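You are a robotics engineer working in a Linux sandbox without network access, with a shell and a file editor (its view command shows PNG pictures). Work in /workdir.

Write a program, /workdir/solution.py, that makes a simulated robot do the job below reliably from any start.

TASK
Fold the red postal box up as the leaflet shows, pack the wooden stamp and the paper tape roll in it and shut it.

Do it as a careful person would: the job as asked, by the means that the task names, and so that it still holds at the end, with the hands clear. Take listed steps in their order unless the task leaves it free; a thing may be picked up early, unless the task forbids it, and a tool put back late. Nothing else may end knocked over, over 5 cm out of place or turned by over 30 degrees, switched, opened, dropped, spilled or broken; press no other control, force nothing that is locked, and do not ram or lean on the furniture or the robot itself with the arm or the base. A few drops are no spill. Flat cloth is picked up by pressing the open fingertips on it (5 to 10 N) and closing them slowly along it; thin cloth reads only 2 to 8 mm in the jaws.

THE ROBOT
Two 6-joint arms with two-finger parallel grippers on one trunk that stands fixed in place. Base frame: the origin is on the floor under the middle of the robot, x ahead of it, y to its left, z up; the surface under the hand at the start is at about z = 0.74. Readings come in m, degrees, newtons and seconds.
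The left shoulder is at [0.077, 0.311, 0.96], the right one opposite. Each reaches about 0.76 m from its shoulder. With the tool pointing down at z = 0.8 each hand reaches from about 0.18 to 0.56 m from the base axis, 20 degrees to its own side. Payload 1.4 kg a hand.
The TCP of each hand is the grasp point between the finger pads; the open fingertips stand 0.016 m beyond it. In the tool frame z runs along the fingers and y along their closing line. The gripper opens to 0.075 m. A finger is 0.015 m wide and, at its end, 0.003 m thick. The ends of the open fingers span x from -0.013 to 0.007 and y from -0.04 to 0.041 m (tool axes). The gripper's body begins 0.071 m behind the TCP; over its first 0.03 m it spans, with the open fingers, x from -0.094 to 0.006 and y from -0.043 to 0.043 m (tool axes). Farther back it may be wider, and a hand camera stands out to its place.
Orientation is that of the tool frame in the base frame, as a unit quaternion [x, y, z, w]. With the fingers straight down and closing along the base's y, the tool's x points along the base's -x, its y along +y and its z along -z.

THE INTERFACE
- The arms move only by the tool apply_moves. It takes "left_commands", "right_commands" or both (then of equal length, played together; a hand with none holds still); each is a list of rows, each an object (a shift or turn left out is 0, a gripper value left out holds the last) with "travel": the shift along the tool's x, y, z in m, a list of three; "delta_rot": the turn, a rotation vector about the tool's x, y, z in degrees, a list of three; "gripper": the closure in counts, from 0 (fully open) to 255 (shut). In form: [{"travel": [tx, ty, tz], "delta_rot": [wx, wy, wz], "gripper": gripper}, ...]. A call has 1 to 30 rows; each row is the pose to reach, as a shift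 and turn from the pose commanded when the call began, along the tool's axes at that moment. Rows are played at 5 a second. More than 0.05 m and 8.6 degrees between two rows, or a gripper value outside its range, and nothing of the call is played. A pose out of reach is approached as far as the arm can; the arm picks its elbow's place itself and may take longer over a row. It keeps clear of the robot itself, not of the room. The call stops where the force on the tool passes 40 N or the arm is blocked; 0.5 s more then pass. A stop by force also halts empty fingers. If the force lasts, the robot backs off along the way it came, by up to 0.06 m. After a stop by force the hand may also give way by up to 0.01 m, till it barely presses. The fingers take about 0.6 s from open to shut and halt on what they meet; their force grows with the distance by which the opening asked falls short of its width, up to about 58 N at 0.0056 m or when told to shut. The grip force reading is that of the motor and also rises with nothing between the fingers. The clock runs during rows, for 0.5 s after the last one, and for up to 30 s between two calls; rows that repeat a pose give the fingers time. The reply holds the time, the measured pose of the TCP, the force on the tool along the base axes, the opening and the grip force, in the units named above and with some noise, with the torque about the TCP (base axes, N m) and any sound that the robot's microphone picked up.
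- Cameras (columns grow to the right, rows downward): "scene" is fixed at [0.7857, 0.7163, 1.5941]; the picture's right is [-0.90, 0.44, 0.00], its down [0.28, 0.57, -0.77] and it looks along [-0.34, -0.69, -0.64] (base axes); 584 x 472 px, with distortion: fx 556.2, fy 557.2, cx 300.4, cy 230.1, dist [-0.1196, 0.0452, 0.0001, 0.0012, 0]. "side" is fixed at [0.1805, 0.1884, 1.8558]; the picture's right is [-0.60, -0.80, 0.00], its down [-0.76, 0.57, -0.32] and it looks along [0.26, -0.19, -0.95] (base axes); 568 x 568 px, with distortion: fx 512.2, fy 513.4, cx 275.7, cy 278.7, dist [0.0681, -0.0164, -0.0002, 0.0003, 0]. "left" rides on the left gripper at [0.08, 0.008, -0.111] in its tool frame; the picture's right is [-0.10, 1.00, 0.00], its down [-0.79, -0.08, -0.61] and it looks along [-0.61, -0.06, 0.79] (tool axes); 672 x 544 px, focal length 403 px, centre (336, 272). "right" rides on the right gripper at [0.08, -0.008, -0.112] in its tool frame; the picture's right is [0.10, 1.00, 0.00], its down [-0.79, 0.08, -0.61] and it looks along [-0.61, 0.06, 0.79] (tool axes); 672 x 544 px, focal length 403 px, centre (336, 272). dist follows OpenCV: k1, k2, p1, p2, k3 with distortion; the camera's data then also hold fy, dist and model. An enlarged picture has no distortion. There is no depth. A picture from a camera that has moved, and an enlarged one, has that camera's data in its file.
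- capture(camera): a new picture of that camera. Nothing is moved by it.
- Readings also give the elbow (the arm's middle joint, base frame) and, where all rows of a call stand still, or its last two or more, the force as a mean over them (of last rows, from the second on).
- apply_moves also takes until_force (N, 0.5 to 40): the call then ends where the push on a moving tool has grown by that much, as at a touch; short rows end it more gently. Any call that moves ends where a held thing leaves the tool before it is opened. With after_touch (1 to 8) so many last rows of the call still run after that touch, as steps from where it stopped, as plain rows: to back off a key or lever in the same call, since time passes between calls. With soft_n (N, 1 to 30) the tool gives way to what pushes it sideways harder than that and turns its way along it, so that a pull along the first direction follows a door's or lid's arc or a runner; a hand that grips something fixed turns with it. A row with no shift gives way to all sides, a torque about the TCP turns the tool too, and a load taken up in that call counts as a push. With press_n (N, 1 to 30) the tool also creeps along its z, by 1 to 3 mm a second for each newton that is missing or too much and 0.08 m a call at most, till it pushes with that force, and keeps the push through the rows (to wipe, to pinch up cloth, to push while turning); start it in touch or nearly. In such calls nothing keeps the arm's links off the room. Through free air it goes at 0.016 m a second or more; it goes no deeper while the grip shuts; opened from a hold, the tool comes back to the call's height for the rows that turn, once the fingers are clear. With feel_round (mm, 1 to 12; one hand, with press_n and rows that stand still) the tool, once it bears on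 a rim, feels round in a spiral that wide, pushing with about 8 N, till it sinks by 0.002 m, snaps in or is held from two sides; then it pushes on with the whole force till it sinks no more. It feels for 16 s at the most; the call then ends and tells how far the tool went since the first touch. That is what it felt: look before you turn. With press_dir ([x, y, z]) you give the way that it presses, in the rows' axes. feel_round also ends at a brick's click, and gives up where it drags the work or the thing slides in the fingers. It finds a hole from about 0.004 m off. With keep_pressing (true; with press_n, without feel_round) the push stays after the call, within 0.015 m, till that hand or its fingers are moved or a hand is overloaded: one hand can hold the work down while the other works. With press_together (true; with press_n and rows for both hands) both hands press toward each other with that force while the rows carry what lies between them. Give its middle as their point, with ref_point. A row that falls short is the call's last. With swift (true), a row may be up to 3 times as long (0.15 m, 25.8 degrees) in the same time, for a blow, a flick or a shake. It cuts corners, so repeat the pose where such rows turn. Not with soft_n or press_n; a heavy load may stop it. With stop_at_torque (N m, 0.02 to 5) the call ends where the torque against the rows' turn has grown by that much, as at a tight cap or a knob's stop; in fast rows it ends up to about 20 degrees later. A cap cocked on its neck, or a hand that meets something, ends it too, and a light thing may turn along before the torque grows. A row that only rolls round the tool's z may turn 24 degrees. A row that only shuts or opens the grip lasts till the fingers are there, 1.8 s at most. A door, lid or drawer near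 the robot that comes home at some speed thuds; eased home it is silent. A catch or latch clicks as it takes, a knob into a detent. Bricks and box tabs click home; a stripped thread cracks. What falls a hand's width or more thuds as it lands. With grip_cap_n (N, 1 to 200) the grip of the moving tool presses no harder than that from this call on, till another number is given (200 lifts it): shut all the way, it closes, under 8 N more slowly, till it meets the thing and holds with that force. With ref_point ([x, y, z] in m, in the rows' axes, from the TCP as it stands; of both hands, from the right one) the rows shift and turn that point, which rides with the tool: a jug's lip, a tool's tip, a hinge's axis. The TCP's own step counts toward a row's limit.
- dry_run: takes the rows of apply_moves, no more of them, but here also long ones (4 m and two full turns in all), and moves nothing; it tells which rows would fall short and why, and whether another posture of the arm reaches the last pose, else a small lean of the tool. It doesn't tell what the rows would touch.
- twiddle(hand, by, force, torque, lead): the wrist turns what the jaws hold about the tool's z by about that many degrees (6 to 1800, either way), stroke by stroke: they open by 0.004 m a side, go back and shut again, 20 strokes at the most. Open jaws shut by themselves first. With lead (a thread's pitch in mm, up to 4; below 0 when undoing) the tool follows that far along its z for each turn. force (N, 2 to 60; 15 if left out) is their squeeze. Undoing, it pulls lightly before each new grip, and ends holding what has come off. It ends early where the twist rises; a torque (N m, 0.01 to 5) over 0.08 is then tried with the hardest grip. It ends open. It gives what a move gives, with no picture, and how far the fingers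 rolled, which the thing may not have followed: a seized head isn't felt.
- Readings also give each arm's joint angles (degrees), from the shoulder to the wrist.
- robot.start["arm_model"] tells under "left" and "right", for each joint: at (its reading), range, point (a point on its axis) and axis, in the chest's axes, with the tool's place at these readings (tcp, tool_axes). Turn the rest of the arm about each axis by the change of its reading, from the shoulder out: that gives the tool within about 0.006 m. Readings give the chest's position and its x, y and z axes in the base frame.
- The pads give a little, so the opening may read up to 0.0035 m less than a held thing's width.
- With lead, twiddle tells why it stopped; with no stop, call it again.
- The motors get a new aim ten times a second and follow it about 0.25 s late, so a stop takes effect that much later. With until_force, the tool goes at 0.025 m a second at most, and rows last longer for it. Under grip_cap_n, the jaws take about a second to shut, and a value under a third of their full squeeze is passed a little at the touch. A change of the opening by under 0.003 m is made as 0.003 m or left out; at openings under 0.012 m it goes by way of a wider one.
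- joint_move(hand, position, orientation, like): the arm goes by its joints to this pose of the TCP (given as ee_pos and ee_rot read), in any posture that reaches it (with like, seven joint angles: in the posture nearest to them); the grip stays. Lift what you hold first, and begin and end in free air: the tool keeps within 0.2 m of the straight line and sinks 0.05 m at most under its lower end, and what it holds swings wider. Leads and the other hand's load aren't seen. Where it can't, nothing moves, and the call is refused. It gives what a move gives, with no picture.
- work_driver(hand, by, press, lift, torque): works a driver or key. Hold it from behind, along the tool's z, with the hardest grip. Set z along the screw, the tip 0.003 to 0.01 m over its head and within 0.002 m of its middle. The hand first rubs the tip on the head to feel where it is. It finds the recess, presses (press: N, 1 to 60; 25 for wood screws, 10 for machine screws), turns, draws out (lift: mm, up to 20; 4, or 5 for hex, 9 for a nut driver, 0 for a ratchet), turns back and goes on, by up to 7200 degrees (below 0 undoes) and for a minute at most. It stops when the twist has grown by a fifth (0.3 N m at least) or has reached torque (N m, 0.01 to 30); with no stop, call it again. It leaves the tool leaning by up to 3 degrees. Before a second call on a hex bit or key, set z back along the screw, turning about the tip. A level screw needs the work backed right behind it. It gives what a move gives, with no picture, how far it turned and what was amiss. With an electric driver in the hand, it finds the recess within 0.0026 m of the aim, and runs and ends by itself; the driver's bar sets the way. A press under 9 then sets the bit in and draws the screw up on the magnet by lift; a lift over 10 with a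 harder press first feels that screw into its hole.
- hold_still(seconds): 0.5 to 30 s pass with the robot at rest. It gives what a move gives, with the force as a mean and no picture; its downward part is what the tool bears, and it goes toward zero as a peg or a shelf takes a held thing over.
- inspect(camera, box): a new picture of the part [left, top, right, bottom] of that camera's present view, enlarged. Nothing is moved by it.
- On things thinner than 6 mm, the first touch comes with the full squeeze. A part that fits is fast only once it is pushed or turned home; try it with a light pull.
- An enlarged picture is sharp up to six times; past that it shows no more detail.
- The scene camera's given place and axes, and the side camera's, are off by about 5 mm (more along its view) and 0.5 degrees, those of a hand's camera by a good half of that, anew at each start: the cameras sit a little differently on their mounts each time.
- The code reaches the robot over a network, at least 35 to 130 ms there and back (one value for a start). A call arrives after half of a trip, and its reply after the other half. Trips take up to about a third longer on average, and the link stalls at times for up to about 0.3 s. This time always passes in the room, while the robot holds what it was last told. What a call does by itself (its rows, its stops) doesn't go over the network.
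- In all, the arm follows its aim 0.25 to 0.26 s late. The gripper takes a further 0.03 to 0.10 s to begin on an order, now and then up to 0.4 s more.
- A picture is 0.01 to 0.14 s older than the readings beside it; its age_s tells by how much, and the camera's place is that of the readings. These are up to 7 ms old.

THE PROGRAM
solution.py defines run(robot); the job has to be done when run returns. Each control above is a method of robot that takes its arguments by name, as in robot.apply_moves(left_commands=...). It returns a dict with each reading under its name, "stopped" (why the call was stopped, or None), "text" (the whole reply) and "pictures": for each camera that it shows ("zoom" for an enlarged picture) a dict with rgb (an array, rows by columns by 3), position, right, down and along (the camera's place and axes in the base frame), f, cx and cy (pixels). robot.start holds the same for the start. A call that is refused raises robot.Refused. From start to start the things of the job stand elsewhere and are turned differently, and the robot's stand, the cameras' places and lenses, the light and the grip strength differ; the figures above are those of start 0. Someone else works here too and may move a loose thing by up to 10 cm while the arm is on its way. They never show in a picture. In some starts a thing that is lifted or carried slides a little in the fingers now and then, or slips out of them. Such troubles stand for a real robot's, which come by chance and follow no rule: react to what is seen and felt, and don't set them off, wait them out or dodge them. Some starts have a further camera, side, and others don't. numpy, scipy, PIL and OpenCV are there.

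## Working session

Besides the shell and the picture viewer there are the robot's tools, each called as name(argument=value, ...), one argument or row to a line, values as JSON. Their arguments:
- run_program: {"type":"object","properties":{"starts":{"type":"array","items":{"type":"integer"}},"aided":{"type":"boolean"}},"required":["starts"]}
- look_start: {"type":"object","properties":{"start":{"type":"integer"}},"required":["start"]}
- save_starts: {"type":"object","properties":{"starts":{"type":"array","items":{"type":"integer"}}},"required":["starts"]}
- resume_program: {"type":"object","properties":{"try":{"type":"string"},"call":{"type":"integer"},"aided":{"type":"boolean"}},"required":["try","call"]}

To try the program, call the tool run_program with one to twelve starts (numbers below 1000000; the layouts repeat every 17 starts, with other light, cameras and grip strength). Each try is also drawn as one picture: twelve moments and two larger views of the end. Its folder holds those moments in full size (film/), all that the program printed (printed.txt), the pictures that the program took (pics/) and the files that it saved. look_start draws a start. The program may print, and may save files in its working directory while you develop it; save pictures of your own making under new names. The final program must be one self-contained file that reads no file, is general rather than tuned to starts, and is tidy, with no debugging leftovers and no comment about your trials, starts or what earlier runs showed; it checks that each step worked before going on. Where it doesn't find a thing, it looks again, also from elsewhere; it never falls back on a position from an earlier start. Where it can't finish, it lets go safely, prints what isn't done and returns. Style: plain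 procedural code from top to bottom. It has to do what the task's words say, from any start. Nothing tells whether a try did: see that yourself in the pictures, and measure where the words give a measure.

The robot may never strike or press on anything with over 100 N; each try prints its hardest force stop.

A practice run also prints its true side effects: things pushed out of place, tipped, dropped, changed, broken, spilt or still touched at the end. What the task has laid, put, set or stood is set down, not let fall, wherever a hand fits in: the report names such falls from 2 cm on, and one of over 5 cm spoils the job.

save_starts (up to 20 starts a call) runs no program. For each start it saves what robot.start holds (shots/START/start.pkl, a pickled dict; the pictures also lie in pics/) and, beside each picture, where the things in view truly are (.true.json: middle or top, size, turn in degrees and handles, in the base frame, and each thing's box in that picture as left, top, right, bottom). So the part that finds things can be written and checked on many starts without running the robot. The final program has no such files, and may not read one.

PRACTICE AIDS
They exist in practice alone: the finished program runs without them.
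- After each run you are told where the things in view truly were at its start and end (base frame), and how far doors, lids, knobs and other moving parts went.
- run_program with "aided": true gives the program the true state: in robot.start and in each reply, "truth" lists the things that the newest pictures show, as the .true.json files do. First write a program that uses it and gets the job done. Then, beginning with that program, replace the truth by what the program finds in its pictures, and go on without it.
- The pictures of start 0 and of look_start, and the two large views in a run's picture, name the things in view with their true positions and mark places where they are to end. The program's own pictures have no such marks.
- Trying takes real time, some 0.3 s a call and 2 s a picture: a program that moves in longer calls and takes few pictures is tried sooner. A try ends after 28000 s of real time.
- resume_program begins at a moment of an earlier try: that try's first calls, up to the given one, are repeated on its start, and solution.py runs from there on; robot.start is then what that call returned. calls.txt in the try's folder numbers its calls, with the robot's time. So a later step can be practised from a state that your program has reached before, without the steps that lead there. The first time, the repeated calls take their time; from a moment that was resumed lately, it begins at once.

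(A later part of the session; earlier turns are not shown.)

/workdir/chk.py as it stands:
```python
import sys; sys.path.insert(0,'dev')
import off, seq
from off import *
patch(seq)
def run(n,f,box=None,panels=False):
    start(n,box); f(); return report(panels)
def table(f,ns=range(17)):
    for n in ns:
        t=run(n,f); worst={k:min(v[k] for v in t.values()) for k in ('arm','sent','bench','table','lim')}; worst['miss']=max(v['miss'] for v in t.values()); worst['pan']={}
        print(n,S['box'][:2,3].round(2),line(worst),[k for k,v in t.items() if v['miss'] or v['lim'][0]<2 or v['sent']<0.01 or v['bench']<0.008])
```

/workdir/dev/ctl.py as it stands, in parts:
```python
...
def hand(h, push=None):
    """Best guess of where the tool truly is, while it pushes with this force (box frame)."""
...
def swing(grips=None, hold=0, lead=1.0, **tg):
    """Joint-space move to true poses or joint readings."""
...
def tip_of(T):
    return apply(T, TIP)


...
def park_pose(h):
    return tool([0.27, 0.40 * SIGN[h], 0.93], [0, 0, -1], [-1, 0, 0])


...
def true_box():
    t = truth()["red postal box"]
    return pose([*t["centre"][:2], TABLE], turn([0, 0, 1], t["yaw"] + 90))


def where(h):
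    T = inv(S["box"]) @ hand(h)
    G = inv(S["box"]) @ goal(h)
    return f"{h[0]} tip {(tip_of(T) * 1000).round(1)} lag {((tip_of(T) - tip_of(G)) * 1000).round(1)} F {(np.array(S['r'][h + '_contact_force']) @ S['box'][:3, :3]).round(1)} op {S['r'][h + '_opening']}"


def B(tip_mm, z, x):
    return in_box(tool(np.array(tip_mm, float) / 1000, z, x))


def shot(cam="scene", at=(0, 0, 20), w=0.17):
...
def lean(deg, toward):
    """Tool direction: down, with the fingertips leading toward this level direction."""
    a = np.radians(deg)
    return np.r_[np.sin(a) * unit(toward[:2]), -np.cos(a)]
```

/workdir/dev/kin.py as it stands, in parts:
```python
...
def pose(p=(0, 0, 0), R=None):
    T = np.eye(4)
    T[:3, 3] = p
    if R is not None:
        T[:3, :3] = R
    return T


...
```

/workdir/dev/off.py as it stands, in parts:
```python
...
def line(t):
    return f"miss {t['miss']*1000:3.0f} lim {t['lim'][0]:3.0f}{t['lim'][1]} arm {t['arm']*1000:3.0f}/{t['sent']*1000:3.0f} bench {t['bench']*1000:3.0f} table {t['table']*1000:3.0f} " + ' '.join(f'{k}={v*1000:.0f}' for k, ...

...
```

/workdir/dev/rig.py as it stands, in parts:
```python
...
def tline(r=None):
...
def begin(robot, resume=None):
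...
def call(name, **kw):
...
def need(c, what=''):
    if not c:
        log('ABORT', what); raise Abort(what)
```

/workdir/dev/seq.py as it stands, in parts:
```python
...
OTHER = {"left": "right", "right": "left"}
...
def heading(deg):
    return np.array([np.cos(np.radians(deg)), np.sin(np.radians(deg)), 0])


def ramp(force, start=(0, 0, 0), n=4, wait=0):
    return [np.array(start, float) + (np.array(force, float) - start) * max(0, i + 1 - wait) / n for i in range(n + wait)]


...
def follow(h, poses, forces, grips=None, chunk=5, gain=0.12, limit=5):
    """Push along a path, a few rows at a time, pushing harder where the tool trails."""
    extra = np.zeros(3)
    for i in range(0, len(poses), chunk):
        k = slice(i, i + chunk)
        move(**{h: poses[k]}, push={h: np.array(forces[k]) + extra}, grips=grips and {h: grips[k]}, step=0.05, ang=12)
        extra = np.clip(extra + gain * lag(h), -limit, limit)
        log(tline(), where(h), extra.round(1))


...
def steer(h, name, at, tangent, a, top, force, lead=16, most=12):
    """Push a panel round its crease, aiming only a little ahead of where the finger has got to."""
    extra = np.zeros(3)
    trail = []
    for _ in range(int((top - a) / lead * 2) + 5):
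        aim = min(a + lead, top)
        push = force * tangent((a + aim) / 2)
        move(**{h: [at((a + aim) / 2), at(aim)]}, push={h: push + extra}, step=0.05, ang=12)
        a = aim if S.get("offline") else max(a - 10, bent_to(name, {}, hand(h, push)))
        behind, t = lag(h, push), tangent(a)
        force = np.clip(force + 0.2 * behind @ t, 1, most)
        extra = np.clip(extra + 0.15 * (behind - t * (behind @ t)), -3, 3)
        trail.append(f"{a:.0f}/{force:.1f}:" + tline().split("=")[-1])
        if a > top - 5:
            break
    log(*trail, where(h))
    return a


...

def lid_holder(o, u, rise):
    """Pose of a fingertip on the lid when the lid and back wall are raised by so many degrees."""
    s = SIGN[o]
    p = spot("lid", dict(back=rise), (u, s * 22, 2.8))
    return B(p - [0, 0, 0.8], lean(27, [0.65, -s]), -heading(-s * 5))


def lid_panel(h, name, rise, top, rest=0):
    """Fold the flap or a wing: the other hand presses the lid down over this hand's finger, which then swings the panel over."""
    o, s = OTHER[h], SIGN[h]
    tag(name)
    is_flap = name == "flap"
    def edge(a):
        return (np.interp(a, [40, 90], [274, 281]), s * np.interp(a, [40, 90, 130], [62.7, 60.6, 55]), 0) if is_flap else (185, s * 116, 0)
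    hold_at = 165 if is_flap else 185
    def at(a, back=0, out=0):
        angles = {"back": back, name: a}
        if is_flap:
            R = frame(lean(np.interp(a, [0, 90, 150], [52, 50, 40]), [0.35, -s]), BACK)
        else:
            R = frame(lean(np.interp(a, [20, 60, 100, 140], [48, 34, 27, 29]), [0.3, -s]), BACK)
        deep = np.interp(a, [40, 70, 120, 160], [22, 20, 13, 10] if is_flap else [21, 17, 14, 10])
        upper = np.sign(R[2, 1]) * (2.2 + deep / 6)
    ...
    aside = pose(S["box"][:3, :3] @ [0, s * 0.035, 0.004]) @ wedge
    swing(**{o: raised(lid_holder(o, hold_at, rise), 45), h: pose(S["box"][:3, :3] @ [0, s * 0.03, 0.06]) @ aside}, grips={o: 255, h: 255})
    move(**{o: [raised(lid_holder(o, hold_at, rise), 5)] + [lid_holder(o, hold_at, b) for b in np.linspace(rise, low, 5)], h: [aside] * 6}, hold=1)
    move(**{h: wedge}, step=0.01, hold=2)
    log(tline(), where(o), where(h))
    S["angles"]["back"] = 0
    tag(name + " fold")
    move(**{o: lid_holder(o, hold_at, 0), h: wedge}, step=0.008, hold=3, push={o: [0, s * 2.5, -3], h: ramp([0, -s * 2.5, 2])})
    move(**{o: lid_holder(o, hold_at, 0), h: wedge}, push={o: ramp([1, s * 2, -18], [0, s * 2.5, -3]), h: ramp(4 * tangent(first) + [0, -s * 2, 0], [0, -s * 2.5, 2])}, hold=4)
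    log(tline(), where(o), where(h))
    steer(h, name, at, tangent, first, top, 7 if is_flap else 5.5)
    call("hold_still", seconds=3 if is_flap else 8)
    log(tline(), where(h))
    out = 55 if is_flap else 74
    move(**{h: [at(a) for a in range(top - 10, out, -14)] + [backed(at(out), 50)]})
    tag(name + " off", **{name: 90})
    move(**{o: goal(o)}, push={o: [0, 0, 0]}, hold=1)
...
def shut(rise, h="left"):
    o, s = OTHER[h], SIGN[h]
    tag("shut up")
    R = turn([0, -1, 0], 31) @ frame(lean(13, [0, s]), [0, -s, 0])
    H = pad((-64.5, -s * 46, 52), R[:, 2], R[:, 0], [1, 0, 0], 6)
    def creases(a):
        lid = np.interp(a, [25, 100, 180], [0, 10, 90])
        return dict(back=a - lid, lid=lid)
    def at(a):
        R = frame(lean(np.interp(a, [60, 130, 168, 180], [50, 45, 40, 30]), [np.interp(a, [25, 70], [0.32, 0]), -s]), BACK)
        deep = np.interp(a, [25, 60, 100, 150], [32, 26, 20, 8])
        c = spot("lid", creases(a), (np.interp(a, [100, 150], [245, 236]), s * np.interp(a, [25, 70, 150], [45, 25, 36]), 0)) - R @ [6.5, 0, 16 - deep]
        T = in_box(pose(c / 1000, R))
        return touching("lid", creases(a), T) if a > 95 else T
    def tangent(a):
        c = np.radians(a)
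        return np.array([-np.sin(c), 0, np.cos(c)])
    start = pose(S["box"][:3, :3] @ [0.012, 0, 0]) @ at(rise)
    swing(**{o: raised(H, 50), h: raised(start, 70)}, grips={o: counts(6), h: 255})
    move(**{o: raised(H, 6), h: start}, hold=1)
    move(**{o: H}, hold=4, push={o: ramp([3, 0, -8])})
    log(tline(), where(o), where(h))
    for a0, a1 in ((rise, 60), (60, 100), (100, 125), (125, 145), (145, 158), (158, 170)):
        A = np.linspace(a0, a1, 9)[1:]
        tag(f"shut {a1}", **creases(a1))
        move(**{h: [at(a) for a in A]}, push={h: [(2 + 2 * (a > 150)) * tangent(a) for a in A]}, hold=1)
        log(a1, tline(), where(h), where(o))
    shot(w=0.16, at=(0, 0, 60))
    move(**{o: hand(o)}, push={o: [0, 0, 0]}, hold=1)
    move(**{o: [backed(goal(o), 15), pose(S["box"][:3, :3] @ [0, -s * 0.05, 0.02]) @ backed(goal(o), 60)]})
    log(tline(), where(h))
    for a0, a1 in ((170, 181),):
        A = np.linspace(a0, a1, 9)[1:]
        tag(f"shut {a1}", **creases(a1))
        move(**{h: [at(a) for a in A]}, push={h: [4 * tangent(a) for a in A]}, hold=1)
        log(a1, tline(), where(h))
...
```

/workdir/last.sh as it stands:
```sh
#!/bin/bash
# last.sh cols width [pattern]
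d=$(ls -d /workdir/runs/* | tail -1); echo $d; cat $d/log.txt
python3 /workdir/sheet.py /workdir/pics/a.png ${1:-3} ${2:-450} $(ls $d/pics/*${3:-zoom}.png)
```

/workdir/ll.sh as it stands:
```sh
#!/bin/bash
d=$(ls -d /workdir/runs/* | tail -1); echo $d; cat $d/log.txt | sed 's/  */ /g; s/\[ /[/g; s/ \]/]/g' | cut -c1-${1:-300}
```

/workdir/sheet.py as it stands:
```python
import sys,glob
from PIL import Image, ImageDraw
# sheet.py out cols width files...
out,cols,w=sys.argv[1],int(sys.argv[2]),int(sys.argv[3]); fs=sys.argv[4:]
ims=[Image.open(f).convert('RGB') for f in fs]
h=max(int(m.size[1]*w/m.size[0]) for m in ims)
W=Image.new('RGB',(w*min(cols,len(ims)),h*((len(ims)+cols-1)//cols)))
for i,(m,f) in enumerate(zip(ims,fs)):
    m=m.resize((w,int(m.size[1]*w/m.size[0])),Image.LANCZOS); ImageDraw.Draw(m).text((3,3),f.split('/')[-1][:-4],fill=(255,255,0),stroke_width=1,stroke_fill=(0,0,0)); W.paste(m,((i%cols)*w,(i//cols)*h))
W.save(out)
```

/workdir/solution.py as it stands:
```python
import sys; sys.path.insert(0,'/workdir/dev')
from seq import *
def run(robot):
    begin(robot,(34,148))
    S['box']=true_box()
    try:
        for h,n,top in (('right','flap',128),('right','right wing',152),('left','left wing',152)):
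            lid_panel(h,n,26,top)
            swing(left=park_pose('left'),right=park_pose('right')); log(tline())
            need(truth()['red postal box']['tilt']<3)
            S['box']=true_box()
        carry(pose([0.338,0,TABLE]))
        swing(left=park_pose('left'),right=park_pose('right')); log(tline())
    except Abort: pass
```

resume_program(
  try="034_start0",
  call=148,
  aided=true,
)

```text
start 0: the program ran to its end; ended at 444 s after 57 calls; force stops 0; side effects: none; picture: runs/042_start0/film.png
truly, at the start (base frame, m): red postal box middle [0.389, -0.012, 0.741], turned -97.0 degrees; wooden stamp middle [0.374, 0.184, 0.749], turned -5.0 degrees; red postal box inside top [0.391, -0.012, 0.743], turned -97.0 degrees; paper tape roll middle [0.388, -0.258, 0.749], turned 84.0 degrees; red postal box right side middle [0.375, -0.117, 0.741], turned to -0.0 degrees (shut 90.0, open 0.0); red postal box right front ear middle [0.281, -0.104, 0.741], turned to -0.0 degrees (shut 90.0, open 0.0); red postal box right back ear middle [0.467, -0.128, 0.741], turned to 0.0 degrees (shut 90.0, open 0.0); red postal box front wall middle [0.296, 0.0, 0.741], turned to -0.0 degrees (shut 90.0, open 0.0); red postal box wall top middle [0.269, 0.003, 0.741], turned to -0.0 degrees (shut 90.0, open 0.0); red postal box back wall middle [0.481, -0.024, 0.741], turned to -0.0 degrees (shut 90.0, open 0.0); red postal box right lid wing middle [0.559, -0.13, 0.741], turned to 0.0 degrees (shut 90.0, open 0.0); red postal box inner wall middle [0.242, 0.007, 0.741], turned to 0.0 degrees (shut 90.0, open 0.0); red postal box lid middle [0.569, -0.035, 0.741], turned to 0.0 degrees (shut 90.0, open 0.0); red postal box left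 side middle [0.402, 0.093, 0.741], turned to -0.0 degrees (shut 90.0, open 0.0); red postal box left front ear middle [0.308, 0.105, 0.741], turned to -0.0 degrees (shut 90.0, open 0.0); red postal box left back ear middle [0.494, 0.081, 0.741], turned to 0.0 degrees (shut 90.0, open 0.0)
truly, at the end (base frame, m): red postal box middle [0.337, 0.005, 0.741], turned -90.0 degrees; wooden stamp middle [0.374, 0.184, 0.749], turned -5.0 degrees; red postal box inside top [0.339, 0.005, 0.743], turned -90.0 degrees; paper tape roll middle [0.388, -0.258, 0.749], turned 84.0 degrees; red postal box left side middle [0.337, 0.087, 0.766], turned to 88.9 degrees (shut 90.0, open 0.0); red postal box right side middle [0.337, -0.077, 0.766], turned to 88.9 degrees (shut 90.0, open 0.0); red postal box left back ear middle [0.405, 0.06, 0.766], turned to 84.0 degrees (shut 90.0, open 0.0); red postal box left lid wing middle [0.503, 0.085, 0.806], turned to 83.0 degrees (shut 90.0, open 0.0); red postal box right back ear middle [0.406, -0.05, 0.766], turned to 82.4 degrees (shut 90.0, open 0.0); red postal box right lid wing middle [0.503, -0.073, 0.806], turned to 85.6 degrees (shut 90.0, open 0.0); red postal box wall top middle [0.271, 0.005, 0.79], turned to 87.5 degrees (shut 90.0, open 0.0); red postal box inner wall middle [0.275, 0.005, 0.766], turned to 91.6 degrees (shut 90.0, open 0.0); red postal box front wall middle [0.268, 0.005, 0.766], turned to 89.4 degrees (shut 90.0, open 0.0)
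truly, parts that move: red postal box right side turns from 90 (shut) to 0 (open) degrees: -0 at the start, -0 to 89.1 on the way, 88.9 at the end; red postal box right front ear turns from 90 (shut) to 0 (open) degrees: -0 at the start, -0 to -0 on the way, -0 at the end; red postal box right back ear turns from 90 (shut) to 0 (open) degrees: 0 at the start, 0 to 82.7 on the way, 82.4 at the end; red postal box front wall turns from 90 (shut) to 0 (open) degrees: -0 at the start, -0 to 89.4 on the way, 89.4 at the end; red postal box wall top turns from 90 (shut) to 0 (open) degrees: -0 at the start, -0 to 87.6 on the way, 87.5 at the end; red postal box back wall turns from 90 (shut) to 0 (open) degrees: -0 at the start, -0 to 28.4 on the way, 25 at the end; red postal box right lid wing turns from 90 (shut) to 0 (open) degrees: 0 at the start, 0 to 145.2 on the way, 85.6 at the end; red postal box inner wall turns from 90 (shut) to 0 (open) degrees: 0 at the start, 0 to 91.6 on the way, 91.6 at the end
```

```bash
cd /workdir; ./ll.sh | sed 's/ op 0.0\b//g'
```

```text
/workdir/runs/042_start0
[151] box=0.327,0.006,-1,t17 backwall=26 l tip [162.3 20.9 18.5] lag [-1.3 -1.1 1.6] F [-1.9 1. 1.1] r tip [278.2 -52.9 6.5] lag [-0.6 -1.3 0.2] F [-3.9 -1.4 1.6]
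[153] box=0.332,0.002,0,t26 lid=5 lidflap=15 l tip [161.8 19.4 2.6] lag [-3.2 -2.6 0.6] F [-2.8 2.6 17.7] r tip [280.1 -50.3 3.7] lag [1.3 1.4 -2.6] F [-3.4 -3.5 -2.5]
[159] 37/8.5:17 41/8.7:22 48/8.7:30 60/8.6:42 88/6.9:74 129/4.8:103 r tip [239.1 -52.3 21.7] lag [-8.4 0.1 -3.9] F [7.6 -2.4 -3.4]
[160] r tip [238.8 -52. 21.5] lag [-8.7 0.4 -4.] F [5.7 -2.9 -2.6]
[163] box=0.319,0.010,-3,t0 lidflap=58
[164] 
[167] box=0.321,0.010,-3,t11 l tip [179.9 23.3 31.2] lag [-0.8 1.3 -0.7] F [-3.6 0.5 0.4] r tip [196.2 -103.9 6.5] lag [0.6 -2. 0.6] F [-3.8 -0.4 0.7]
[169] box=0.325,0.012,-3,t25 Rlidwing=39 Llidwing=2 backwall=25 l tip [179. 19.4 -1.4] lag [-6. -2.6 -3.4] F [0.8 0.9 17.9] r tip [199.2 -95.9 8.9] lag [3.6 6. 2.9] F [-0.9 -3.2 -2.5]
[176] 55/4.4:49 76/4.2:67 87/5.7:74 95/6.4:82 115/6.1:101 133/5.8:122 150/5.6:144 r tip [190.2 -48.8 20.6] lag [-2.8 -0.3 -0.9] F [-2.7 -5.3 2.4]
[177] Rlidwing=145 r tip [190.4 -47.8 20.5] lag [-2.6 0.8 -1.] F [-1.3 -3.5 2.]
[180] box=0.318,0.013,-3,t0 Rlidwing=86
[181] 
[184] box=0.320,0.013,-3,t10 r tip [181. -24.2 31.7] lag [0.3 -2.2 -0.2] F [-1.6 -1. 0.6] l tip [194.4 102.7 5.3] lag [-1.2 0.8 -0.6] F [-0. 0.6 0.1]
[186] box=0.323,0.010,-3,t25 Llidwing=30 r tip [180.5 -22.5 -1.1] lag [-4.5 -0.5 -3.1] F [-1.8 -0.4 19.4] l tip [194.6 96.2 5.] lag [-1. -5.7 -1.] F [1.3 3.1 -1.8]
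[193] 57/4.2:47 81/3.8:64 97/5.0:75 103/6.0:79 119/6.0:96 138/5.7:119 155/5.4:139 l tip [192.5 51.7 16.7] lag [-0.4 4.9 -3.3] F [-5.1 5.4 2.1]
[194] Llidwing=141 l tip [192.6 50.4 17.3] lag [-0.3 3.6 -2.7] F [-2.7 6. 2.2]
[197] box=0.316,0.011,-3,t0 Llidwing=83
[198] 
[201] box=0.317,0.014,-3,t0 l tip [9.8 81.7 19.8] lag [-0.2 -0.7 -2.] F [1.3 -3.4 -0.7] op 0.0022 r tip [9.4 -81.1 21.4] lag [-0.6 1.2 -0.4] F [0.6 3. 0.8] op 0.0022
[202] box=0.337,0.005,0,t0 l tip [7.2 83.8 19.9] lag [-2.8 1.5 -1.9] F [-2.3 -1.2 0.1] op 0.0021 r tip [7.1 -78.8 21.2] lag [-2.9 3.5 -0.6] F [-2.3 1.6 0.6] op 0.0021
[205] 
```

```bash
cd /workdir; python3 - <<'E'
s=open('dev/seq.py').read()
s=s.replace('''def lid_holder(o, u, rise):''','''def lid_holder(o, u, rise):''')
s=s.replace("return B(p - [0, 0, 0.8], lean(27, [0.65, -s]), -heading(-s * 5))","return B(p - [0, 0, 0.8], lean(27, [0.65, -s]), -heading(s * (50 if u > 190 else -5)))")
s=s.replace("hold_at = 165 if is_flap else 185","hold_at = 198 if is_flap else 185")
s=s.replace('''    extra = np.zeros(3)
    trail = []
''','''    extra = np.zeros(3)
    trail = []
    box, pinned = S["box"], tip_of(hand(OTHER[h]))
''')
s=s.replace('''        a = aim if S.get("offline") else max(a - 10''','''        S["box"] = pose((tip_of(hand(OTHER[h])) - pinned) * [1, 1, 0]) @ box
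        a = aim if S.get("offline") else max(a - 10''')
s=s.replace('''tline().split("=")[-1])''','''f"{ang(name.replace(' ', ' lid ').replace('flap', 'lid flap')):.0f}")''')
s=s.replace("log(*trail, where(h))","log(*trail, where(h), tline(), S['box'][:2, 3] - box[:2, 3])")
s=s.replace("push={o: ramp([1, s * 2, -18], [0, s * 2.5, -3])","push={o: ramp([1 + 2 * is_flap, s * 2, -20], [0, s * 2.5, -3])")
open('dev/seq.py','w').write(s)
E
cat > e7.py <<'E'
from chk import *
def f():
    S['angles']={'left side':89,'right side':89,'left front ear':89,'right front ear':89,'front':90,'top':90,'inner':90,'left back ear':85,'right back ear':85}
    seq.lid_panel('right','flap',26,135)
for k,t in run(0,f,box=(.325,0,0),panels=True).items(): print(k,t['rows'],line(t))
E
python3 e7.py
sed -i "s/('right','flap',128)/('right','flap',134)/; s/'left wing',152/'left wing',156/; s/'right wing',152/'right wing',155/" solution.py
```

```text
flap 36 miss   0 lim  23r4 arm 104/104 bench  91 table  22 r:flap=1
flap fold 34 miss   0 lim  32r3 arm  76/ 94 bench  91 table  22 l:lid=-1 r:flap=1
flap off 12 miss   0 lim  44l6 arm 123/123 bench 106 table  41 l:lid=-1
```

resume_program(
  try="034_start0",
  call=148,
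  aided=true,
)

```text
start 0: the program ran to its end; ended at 444 s after 57 calls; force stops 0; side effects: none; picture: runs/043_start0/film.png
truly, at the start (base frame, m): red postal box middle [0.389, -0.012, 0.741], turned -97.0 degrees; wooden stamp middle [0.374, 0.184, 0.749], turned -5.0 degrees; red postal box inside top [0.391, -0.012, 0.743], turned -97.0 degrees; paper tape roll middle [0.388, -0.258, 0.749], turned 84.0 degrees; red postal box right side middle [0.375, -0.117, 0.741], turned to -0.0 degrees (shut 90.0, open 0.0); red postal box right front ear middle [0.281, -0.104, 0.741], turned to -0.0 degrees (shut 90.0, open 0.0); red postal box right back ear middle [0.467, -0.128, 0.741], turned to 0.0 degrees (shut 90.0, open 0.0); red postal box front wall middle [0.296, 0.0, 0.741], turned to -0.0 degrees (shut 90.0, open 0.0); red postal box wall top middle [0.269, 0.003, 0.741], turned to -0.0 degrees (shut 90.0, open 0.0); red postal box back wall middle [0.481, -0.024, 0.741], turned to -0.0 degrees (shut 90.0, open 0.0); red postal box right lid wing middle [0.559, -0.13, 0.741], turned to 0.0 degrees (shut 90.0, open 0.0); red postal box inner wall middle [0.242, 0.007, 0.741], turned to 0.0 degrees (shut 90.0, open 0.0); red postal box lid middle [0.569, -0.035, 0.741], turned to 0.0 degrees (shut 90.0, open 0.0); red postal box left side middle [0.402, 0.093, 0.741], turned to -0.0 degrees (shut 90.0, open 0.0); red postal box left front ear middle [0.308, 0.105, 0.741], turned to -0.0 degrees (shut 90.0, open 0.0); red postal box left back ear middle [0.494, 0.081, 0.741], turned to 0.0 degrees (shut 90.0, open 0.0)
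truly, at the end (base frame, m): red postal box middle [0.337, 0.004, 0.741], turned -90.0 degrees; wooden stamp middle [0.374, 0.184, 0.749], turned -5.0 degrees; red postal box inside top [0.339, 0.004, 0.743], turned -90.0 degrees; paper tape roll middle [0.388, -0.258, 0.749], turned 84.0 degrees; red postal box left side middle [0.338, 0.086, 0.766], turned to 88.9 degrees (shut 90.0, open 0.0); red postal box right side middle [0.337, -0.078, 0.766], turned to 88.9 degrees (shut 90.0, open 0.0); red postal box left back ear middle [0.406, 0.059, 0.766], turned to 83.9 degrees (shut 90.0, open 0.0); red postal box right back ear middle [0.406, -0.052, 0.766], turned to 82.4 degrees (shut 90.0, open 0.0); red postal box left lid wing middle [0.504, 0.081, 0.806], turned to 86.4 degrees (shut 90.0, open 0.0); red postal box right lid wing middle [0.503, -0.074, 0.806], turned to 90.9 degrees (shut 90.0, open 0.0); red postal box wall top middle [0.271, 0.004, 0.79], turned to 87.5 degrees (shut 90.0, open 0.0); red postal box inner wall middle [0.275, 0.004, 0.766], turned to 91.6 degrees (shut 90.0, open 0.0); red postal box front wall middle [0.268, 0.004, 0.766], turned to 89.4 degrees (shut 90.0, open 0.0)
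truly, parts that move: red postal box right side turns from 90 (shut) to 0 (open) degrees: -0 at the start, -0 to 89.1 on the way, 88.9 at the end; red postal box right front ear turns from 90 (shut) to 0 (open) degrees: -0 at the start, -0 to -0 on the way, -0 at the end; red postal box right back ear turns from 90 (shut) to 0 (open) degrees: 0 at the start, 0 to 82.7 on the way, 82.4 at the end; red postal box front wall turns from 90 (shut) to 0 (open) degrees: -0 at the start, -0 to 89.4 on the way, 89.4 at the end; red postal box wall top turns from 90 (shut) to 0 (open) degrees: -0 at the start, -0 to 87.6 on the way, 87.5 at the end; red postal box back wall turns from 90 (shut) to 0 (open) degrees: -0 at the start, -0 to 28.4 on the way, 25 at the end; red postal box right lid wing turns from 90 (shut) to 0 (open) degrees: 0 at the start, 0 to 153.5 on the way, 90.9 at the end; red postal box inner wall turns from 90 (shut) to 0 (open) degrees: 0 at the start, 0 to 91.6 on the way, 91.6 at the end
```

```bash
cd /workdir; ./ll.sh | sed 's/ op 0.0\b//g'
```

```text
/workdir/runs/043_start0
[151] box=0.327,0.006,-1,t18 backwall=27 l tip [195.1 22.5 22.1] lag [-1. 0.5 -0.] F [-2.6 0.5 1.6] r tip [277.3 -52.7 6.5] lag [-1.5 -1.1 0.2] F [-4. 0.2 2.]
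[153] box=0.333,0.004,0,t26 lidflap=26 Llidwing=3 l tip [196.1 21.5 -0.6] lag [-1.9 -0.5 -2.6] F [-2.4 1.5 18.9] r tip [280.5 -50.5 4.2] lag [1.7 1.1 -2.1] F [-2.6 -2.8 -1.3]
[159] 52/7.6:51 73/6.7:72 108/4.6:105 127/4.4:112 128/4.9:119 130/5.3:119 r tip [234.8 -49.2 26.8] lag [1.6 2.2 3.2] F [7.4 -0.3 -1.5] box=0.332,0.005,-1,t26 lidflap=119 [-0.0005 0.0001]
[160] r tip [234.6 -49.1 26.7] lag [1.4 2.3 3.1] F [5.7 -1.3 -1.]
[163] box=0.324,0.005,-1,t0 lidflap=68
[164] 
[167] box=0.326,0.005,-1,t10 l tip [180.9 22.6 32.9] lag [0.2 0.6 0.9] F [-3.6 0.8 1.] r tip [195.9 -103.1 6.2] lag [0.4 -1.1 0.2] F [-3.4 -0.8 0.8]
[169] box=0.329,0.005,0,t25 Rlidwing=39 backwall=24 l tip [178.9 19.3 -2.] lag [-6.1 -2.7 -4.] F [1. 0.9 20.9] r tip [199.6 -95.6 9.1] lag [4. 6.3 3.2] F [-1.2 -3.8 -1.5]
[176] 55/4.5:49 78/4.0:68 89/5.7:75 91/6.9:79 121/5.6:114 144/4.7:137 160/4.2:152 r tip [187.9 -47.8 15.4] lag [-5.1 -2.5 -3.3] F [-1.8 -2.7 3.4] Rlidwing=152 [-0.0003 -0.0006]
[177] r tip [187.9 -47.6 15.1] lag [-5.1 -2.3 -3.6] F [-2. -3.2 2.5]
[180] box=0.323,0.005,0,t0 Rlidwing=91
[181] 
[184] box=0.324,0.005,0,t10 r tip [180.4 -23.9 31.7] lag [-0.2 -1.9 -0.2] F [-2.8 -0.1 1.4] l tip [194. 103.2 6.9] lag [-1.6 1.3 0.9] F [-0.5 -0.4 0.5]
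[186] box=0.328,0.002,0,t25 Llidwing=25 r tip [179.6 -22.3 -1.7] lag [-5.4 -0.3 -3.7] F [-1.9 -1.3 20.5] l tip [194.9 98.5 5.] lag [-0.6 -3.5 -0.9] F [-2.9 3.9 -1.9]
[193] 50/5.2:37 79/4.1:62 98/5.1:74 108/5.7:81 123/5.8:96 141/5.6:118 160/5.2:143 l tip [192.5 48.8 15.4] lag [-0.4 3.9 -2.9] F [-4.5 6.4 3.8] Llidwing=143 [-0. 0.0001]
[194] Llidwing=146 l tip [192.5 47.4 14.8] lag [-0.4 2.5 -3.5] F [-2.8 5.5 2.7]
[197] box=0.321,0.002,0,t0 Llidwing=86
[198] 
[201] box=0.322,0.004,0,t0 l tip [10.1 80.4 20.3] lag [0.1 -1.9 -1.5] F [1.1 -3.3 0.] op 0.0022 r tip [10.4 -82.1 20.2] lag [0.4 0.2 -1.6] F [1.5 2.5 0.4] op 0.0022
[202] box=0.337,0.004,0,t0 l tip [8.1 82.5 20.3] lag [-1.9 0.2 -1.5] F [-2.4 -0.3 0.8] op 0.0021 r tip [8.7 -80.4 19.9] lag [-1.3 2. -1.9] F [-0.7 1. 0.2] op 0.0021
[205] 
```

```bash
cd /workdir; cat > solution.py <<'E'
import sys; sys.path.insert(0,'/workdir/dev')
from seq import *
def run(robot):
    begin(robot,(43,205))
    S['box']=true_box()
    try:
        shut(25)
        swing(left=park_pose('left'),right=park_pose('right')); log(tline())
        call('hold_still',seconds=10)
        shot(w=0.16,at=(0,0,60)); log(tline())
    except Abort: pass
E
```

```text
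(no output)
```

resume_program(
  try="043_start0",
  call=205,
  aided=true,
)

```text
start 0: the program ran to its end; ended at 491 s after 19 calls; force stops 0; side effects: none; picture: runs/044_start0/film.png
truly, at the start (base frame, m): red postal box middle [0.389, -0.012, 0.741], turned -97.0 degrees; wooden stamp middle [0.374, 0.184, 0.749], turned -5.0 degrees; red postal box inside top [0.391, -0.012, 0.743], turned -97.0 degrees; paper tape roll middle [0.388, -0.258, 0.749], turned 84.0 degrees; red postal box right side middle [0.375, -0.117, 0.741], turned to -0.0 degrees (shut 90.0, open 0.0); red postal box right front ear middle [0.281, -0.104, 0.741], turned to -0.0 degrees (shut 90.0, open 0.0); red postal box right back ear middle [0.467, -0.128, 0.741], turned to 0.0 degrees (shut 90.0, open 0.0); red postal box front wall middle [0.296, 0.0, 0.741], turned to -0.0 degrees (shut 90.0, open 0.0); red postal box wall top middle [0.269, 0.003, 0.741], turned to -0.0 degrees (shut 90.0, open 0.0); red postal box back wall middle [0.481, -0.024, 0.741], turned to -0.0 degrees (shut 90.0, open 0.0); red postal box right lid wing middle [0.559, -0.13, 0.741], turned to 0.0 degrees (shut 90.0, open 0.0); red postal box inner wall middle [0.242, 0.007, 0.741], turned to 0.0 degrees (shut 90.0, open 0.0); red postal box lid middle [0.569, -0.035, 0.741], turned to 0.0 degrees (shut 90.0, open 0.0); red postal box left side middle [0.402, 0.093, 0.741], turned to -0.0 degrees (shut 90.0, open 0.0); red postal box left front ear middle [0.308, 0.105, 0.741], turned to -0.0 degrees (shut 90.0, open 0.0); red postal box left back ear middle [0.494, 0.081, 0.741], turned to 0.0 degrees (shut 90.0, open 0.0)
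truly, at the end (base frame, m): red postal box middle [0.277, -0.007, 0.741], turned -87.0 degrees; wooden stamp middle [0.374, 0.184, 0.749], turned -5.0 degrees; red postal box inside top [0.279, -0.007, 0.743], turned -87.0 degrees; paper tape roll middle [0.388, -0.258, 0.749], turned 84.0 degrees; red postal box right side middle [0.282, -0.088, 0.766], turned to 89.0 degrees (shut 90.0, open 0.0); red postal box left side middle [0.272, 0.075, 0.766], turned to 89.1 degrees (shut 90.0, open 0.0); red postal box left lid wing middle [0.433, 0.081, 0.814], turned to 86.4 degrees (shut 90.0, open 0.0); red postal box right lid wing middle [0.442, -0.074, 0.814], turned to 90.9 degrees (shut 90.0, open 0.0); red postal box right back ear middle [0.349, -0.058, 0.766], turned to 83.2 degrees (shut 90.0, open 0.0); red postal box left back ear middle [0.342, 0.052, 0.766], turned to 84.3 degrees (shut 90.0, open 0.0); red postal box wall top middle [0.211, -0.01, 0.79], turned to 87.5 degrees (shut 90.0, open 0.0); red postal box inner wall middle [0.215, -0.01, 0.766], turned to 91.6 degrees (shut 90.0, open 0.0); red postal box front wall middle [0.208, -0.011, 0.766], turned to 89.4 degrees (shut 90.0, open 0.0)
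truly, parts that move: red postal box right side turns from 90 (shut) to 0 (open) degrees: -0 at the start, -0 to 89.1 on the way, 89 at the end; red postal box right front ear turns from 90 (shut) to 0 (open) degrees: -0 at the start, -0 to -0 on the way, -0 at the end; red postal box right back ear turns from 90 (shut) to 0 (open) degrees: 0 at the start, 0 to 84 on the way, 83.2 at the end; red postal box front wall turns from 90 (shut) to 0 (open) degrees: -0 at the start, -0 to 89.4 on the way, 89.4 at the end; red postal box wall top turns from 90 (shut) to 0 (open) degrees: -0 at the start, -0 to 87.6 on the way, 87.5 at the end; red postal box back wall turns from 90 (shut) to 0 (open) degrees: -0 at the start, -0 to 34.5 on the way, 29.2 at the end; red postal box right lid wing turns from 90 (shut) to 0 (open) degrees: 0 at the start, 0 to 153.5 on the way, 90.9 at the end; red postal box inner wall turns from 90 (shut) to 0 (open) degrees: 0 at the start, 0 to 91.6 on the way, 91.6 at the end
```

```bash
cd /workdir; ./last.sh 2 450 | sed 's/ op 0.0\b//g; s/  */ /g'
```

```text
/workdir/runs/044_start0
[208] r tip [-59.9 -51. 49.3] lag [ 2.1 -5. -4.2] F [-0.2 0.9 4.4] op 0.006 l tip [255.1 24.9 57.2] lag [0.2 2.1 2.3] F [0.4 0.4 1.3]
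[209] 60 box=0.294,-0.006,2,t0 backwall=34 l tip [162.3 7.4 136.6] lag [-7.2 -2.4 2.2] F [ 4.3 -1. -1.5] r tip [-63.5 -59.2 43.6] lag [ -1.6 -13.2 -9.9] F [ 0.6 -0.9 2.1] op 0.0062
[210] 100 box=0.277,-0.007,3,t0 backwall=29 l tip [ 46.3 15.4 160.6] lag [-11.1 0.9 -1.8] F [ 3.4 -0.1 0.4] r tip [-63.6 -59.6 43.4] lag [ -1.7 -13.6 -10.1] F [ 0.5 -0.2 0.9] op 0.0062
[211] 125 l tip [ -0. 26.3 139.3] lag [-11.5 3.7 -5.8] F [3.4 0.6 0.7] r tip [-63.8 -60. 43.2] lag [ -1.9 -14. -10.3] F [0.1 0. 1.5] op 0.0062
[212] 145 l tip [-27.2 34.9 112.1] lag [-9.4 5.9 -5.8] F [ 2.6 0.2 -0.7] r tip [-63.9 -60.3 43.1] lag [ -1.9 -14.3 -10.5] F [-0.4 0.6 1. ] op 0.0062
[213] 158 l tip [-46.9 42.3 81. ] lag [-15.5 11.6 -14.5] F [ 0.1 -0.2 2. ] r tip [-63.9 -60.6 42.8] lag [ -2. -14.6 -10.7] F [-0.4 -1.2 1.8] op 0.0062
[214] 170 l tip [-52.5 42.8 57.4] lag [-12.7 11.8 -15.1] F [-1.3 1.4 0.6] r tip [-64.1 -60.9 42.6] lag [ -2.1 -14.9 -10.9] F [-1.2 -0.5 1.1] op 0.0062
[217] l tip [-52.4 42.7 57.5] lag [-12.6 11.6 -15. ] F [-1.2 1.5 -0.8]
[218] 181 l tip [-51.3 42.5 37.6] lag [ -7.1 10.5 -12.4] F [0.6 0.4 1.8]
[219] l tip [-55.1 49.5 28.7] lag [-10.9 17.5 -21.3] F [-0.5 -0.9 2.2]
[221] 
[222] 
[224] 
```

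View /workdir/pics/a.png

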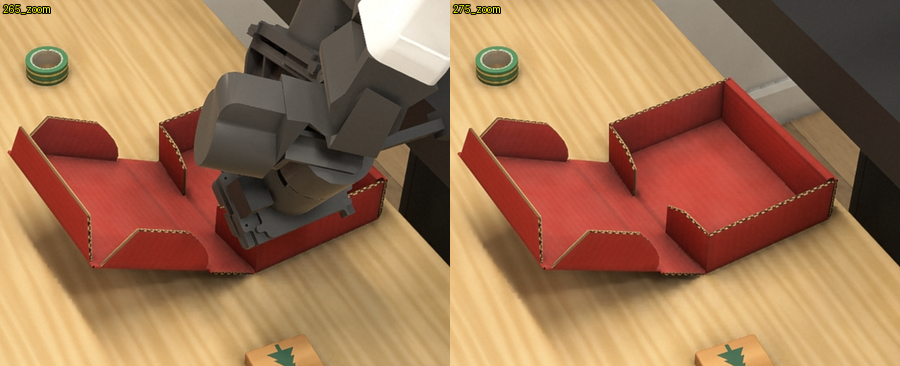

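```bash
cd /workdir; sed -i 's/H = pad((-64.5, -s \* 46, 52)/H = pad((-68, -s * 44, 52)/; s/ramp(\[3, 0, -8\])/ramp([1, 0, -10])/' dev/seq.py
python3 - <<'E'
s=open('/workdir/dev/seq.py').read()
s=s.replace("""        log(a1, tline(), where(h), where(o))
""","""        log(a1, tline(), where(h), where(o)); need(a1 > 100 or ang('back wall') != ang('back wall') or ang('back wall') > 45)
""")
open('/workdir/dev/seq.py','w').write(s)
E
```

```text
(no output)
```

resume_program(
  try="043_start0",
  call=205,
  aided=true,
)

```text
start 0: the program ran to its end; ended at 491 s after 19 calls; force stops 0; side effects: none; picture: runs/045_start0/film.png
truly, at the start (base frame, m): red postal box middle [0.389, -0.012, 0.741], turned -97.0 degrees; wooden stamp middle [0.374, 0.184, 0.749], turned -5.0 degrees; red postal box inside top [0.391, -0.012, 0.743], turned -97.0 degrees; paper tape roll middle [0.388, -0.258, 0.749], turned 84.0 degrees; red postal box right side middle [0.375, -0.117, 0.741], turned to -0.0 degrees (shut 90.0, open 0.0); red postal box right front ear middle [0.281, -0.104, 0.741], turned to -0.0 degrees (shut 90.0, open 0.0); red postal box right back ear middle [0.467, -0.128, 0.741], turned to 0.0 degrees (shut 90.0, open 0.0); red postal box front wall middle [0.296, 0.0, 0.741], turned to -0.0 degrees (shut 90.0, open 0.0); red postal box wall top middle [0.269, 0.003, 0.741], turned to -0.0 degrees (shut 90.0, open 0.0); red postal box back wall middle [0.481, -0.024, 0.741], turned to -0.0 degrees (shut 90.0, open 0.0); red postal box right lid wing middle [0.559, -0.13, 0.741], turned to 0.0 degrees (shut 90.0, open 0.0); red postal box inner wall middle [0.242, 0.007, 0.741], turned to 0.0 degrees (shut 90.0, open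 0.0); red postal box lid middle [0.569, -0.035, 0.741], turned to 0.0 degrees (shut 90.0, open 0.0); red postal box left side middle [0.402, 0.093, 0.741], turned to -0.0 degrees (shut 90.0, open 0.0); red postal box left front ear middle [0.308, 0.105, 0.741], turned to -0.0 degrees (shut 90.0, open 0.0); red postal box left back ear middle [0.494, 0.081, 0.741], turned to 0.0 degrees (shut 90.0, open 0.0)
truly, at the end (base frame, m): red postal box middle [0.313, 0.031, 0.741], turned -48.0 degrees; wooden stamp middle [0.374, 0.184, 0.749], turned -5.0 degrees; red postal box inside top [0.314, 0.032, 0.743], turned -48.0 degrees; paper tape roll middle [0.388, -0.258, 0.749], turned 84.0 degrees; red postal box left lid wing middle [0.332, 0.152, 0.839], turned to 86.3 degrees (shut 90.0, open 0.0); red postal box lid flap middle [0.392, 0.101, 0.915], turned to 40.1 degrees (shut 90.0, open 0.0); red postal box lid middle [0.397, 0.105, 0.835], turned to 47.3 degrees (shut 90.0, open 0.0); red postal box left back ear middle [0.327, 0.117, 0.766], turned to 84.7 degrees (shut 90.0, open 0.0); red postal box left side middle [0.258, 0.092, 0.766], turned to 89.1 degrees (shut 90.0, open 0.0); red postal box back wall middle [0.379, 0.089, 0.756], turned to 37.9 degrees (shut 90.0, open 0.0); red postal box right lid wing middle [0.435, 0.036, 0.839], turned to 90.2 degrees (shut 90.0, open 0.0); red postal box wall top middle [0.263, -0.013, 0.79], turned to 87.5 degrees (shut 90.0, open 0.0); red postal box right side middle [0.367, -0.031, 0.766], turned to 89.1 degrees (shut 90.0, open 0.0); red postal box left front ear middle [0.229, 0.026, 0.766], turned to 89.6 degrees (shut 90.0, open 0.0); red postal box front wall middle [0.261, -0.015, 0.766], turned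 to 89.4 degrees (shut 90.0, open 0.0); red postal box inner wall middle [0.266, -0.011, 0.766], turned to 91.6 degrees (shut 90.0, open 0.0)
truly, parts that move: red postal box right side turns from 90 (shut) to 0 (open) degrees: -0 at the start, -0 to 89.1 on the way, 89.1 at the end; red postal box right front ear turns from 90 (shut) to 0 (open) degrees: -0 at the start, -0 to -0 on the way, -0 at the end; red postal box right back ear turns from 90 (shut) to 0 (open) degrees: 0 at the start, 0 to 90 on the way, 84.7 at the end; red postal box front wall turns from 90 (shut) to 0 (open) degrees: -0 at the start, -0 to 90.5 on the way, 89.4 at the end; red postal box wall top turns from 90 (shut) to 0 (open) degrees: -0 at the start, -0 to 87.5 on the way, 87.5 at the end; red postal box back wall turns from 90 (shut) to 0 (open) degrees: -0 at the start, -0 to 90.5 on the way, 37.9 at the end; red postal box right lid wing turns from 90 (shut) to 0 (open) degrees: 0 at the start, 0 to 90.9 on the way, 90.2 at the end; red postal box inner wall turns from 90 (shut) to 0 (open) degrees: 0 at the start, 0 to 91.6 on the way, 91.6 at the end
```

```bash
cd /workdir; ./last.sh 2 450 | sed 's/ op 0.0\b//g; s/  */ /g'
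```

```text
/workdir/runs/045_start0
[208] KEY right hand out of reach, approached as f row 4 (row 4: the arm would meet the robot's body; short by 0.005 m and 1.0 degrees)
[208] r tip [-66.3 -47.7 51.3] lag [-0.9 -3.7 -2.2] F [-1.3 1.1 10. ] op 0.0059 l tip [253.7 23. 56.9] lag [-1.2 0.2 2.1] F [0.1 0.6 1.3]
[209] 60 box=0.338,0.003,-1,t0 lid=5 Rbackear=87 backwall=53 Lbackear=87 l tip [168.6 9.7 140.9] lag [-0.9 -0.2 6.5] F [ 7.5 -0.6 -0.9] r tip [-66.1 -48. 51.4] lag [-0.7 -4. -2.2] F [-0.4 0.6 9.5] op 0.0059
[210] 100 lid=10 Rbackear=90 Lbackear=90 backwall=90 l tip [ 51.2 14.5 161.4] lag [-6.2 0. -0.9] F [ 1.6 -0.3 0. ] r tip [-66. -48.1 51.4] lag [-0.6 -4.1 -2.1] F [-0.4 1.3 10.4] op 0.0059
[211] 125 box=0.338,0.003,-1,t1 lid=34 l tip [ 7.1 24.3 143. ] lag [-4.3 1.7 -2.1] F [ 3.4 -0.9 1.3] r tip [-66.1 -48.1 51.3] lag [-0.7 -4.1 -2.2] F [-1.2 1.5 10.4] op 0.0059
[212] 145 box=0.338,0.003,-1,t0 lid=53 l tip [-20.5 31.2 117.9] lag [-2.8 2.1 -0.1] F [ 3.1 -0.6 1. ] r tip [-66. -48.1 51.3] lag [-0.6 -4.1 -2.2] F [-0.8 0.6 10.7] op 0.0058
[213] 158 lidflap=54 lid=65 backwall=83 l tip [-14.9 27.4 106.7] lag [16.5 -3.3 11.1] F [4.7 2.8 7.9] r tip [-66.5 -48.5 51. ] lag [-1. -4.5 -2.6] F [-1.8 0.8 9.2] op 0.0048
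[214] 170 l tip [-6.7 17. 98.4] lag [ 33.2 -14.1 25.9] F [ 2.5 4.1 10.5] r tip [-66.6 -48.7 50.9] lag [-1.2 -4.7 -2.7] F [-2.6 0.4 10. ] op 0.0045
[217] box=0.331,0.030,22,t0 lid=76 backwall=90 l tip [-36.5 32.5 71. ] lag [ 3.3 1.4 -1.5] F [0.1 0.8 1.9]
[218] 181 box=0.325,0.033,21,t0 lid=86 lidflap=28 l tip [-44.2 35.1 54. ] lag [-0. 3.1 4. ] F [1.1 3.1 9.6]
[219] lid=88 lidflap=5 l tip [-44.6 35.4 50.6] lag [-0.4 3.4 0.7] F [ 0.5 1.1 11.7]
[221] box=0.297,0.022,30,t0 lidflap=27 lid=51 Lbackear=86 backwall=51 Rbackear=86
[222] box=0.313,0.031,42,t0 lidflap=40 lid=47 Lbackear=85 backwall=38 Rbackear=85
[224] 
```

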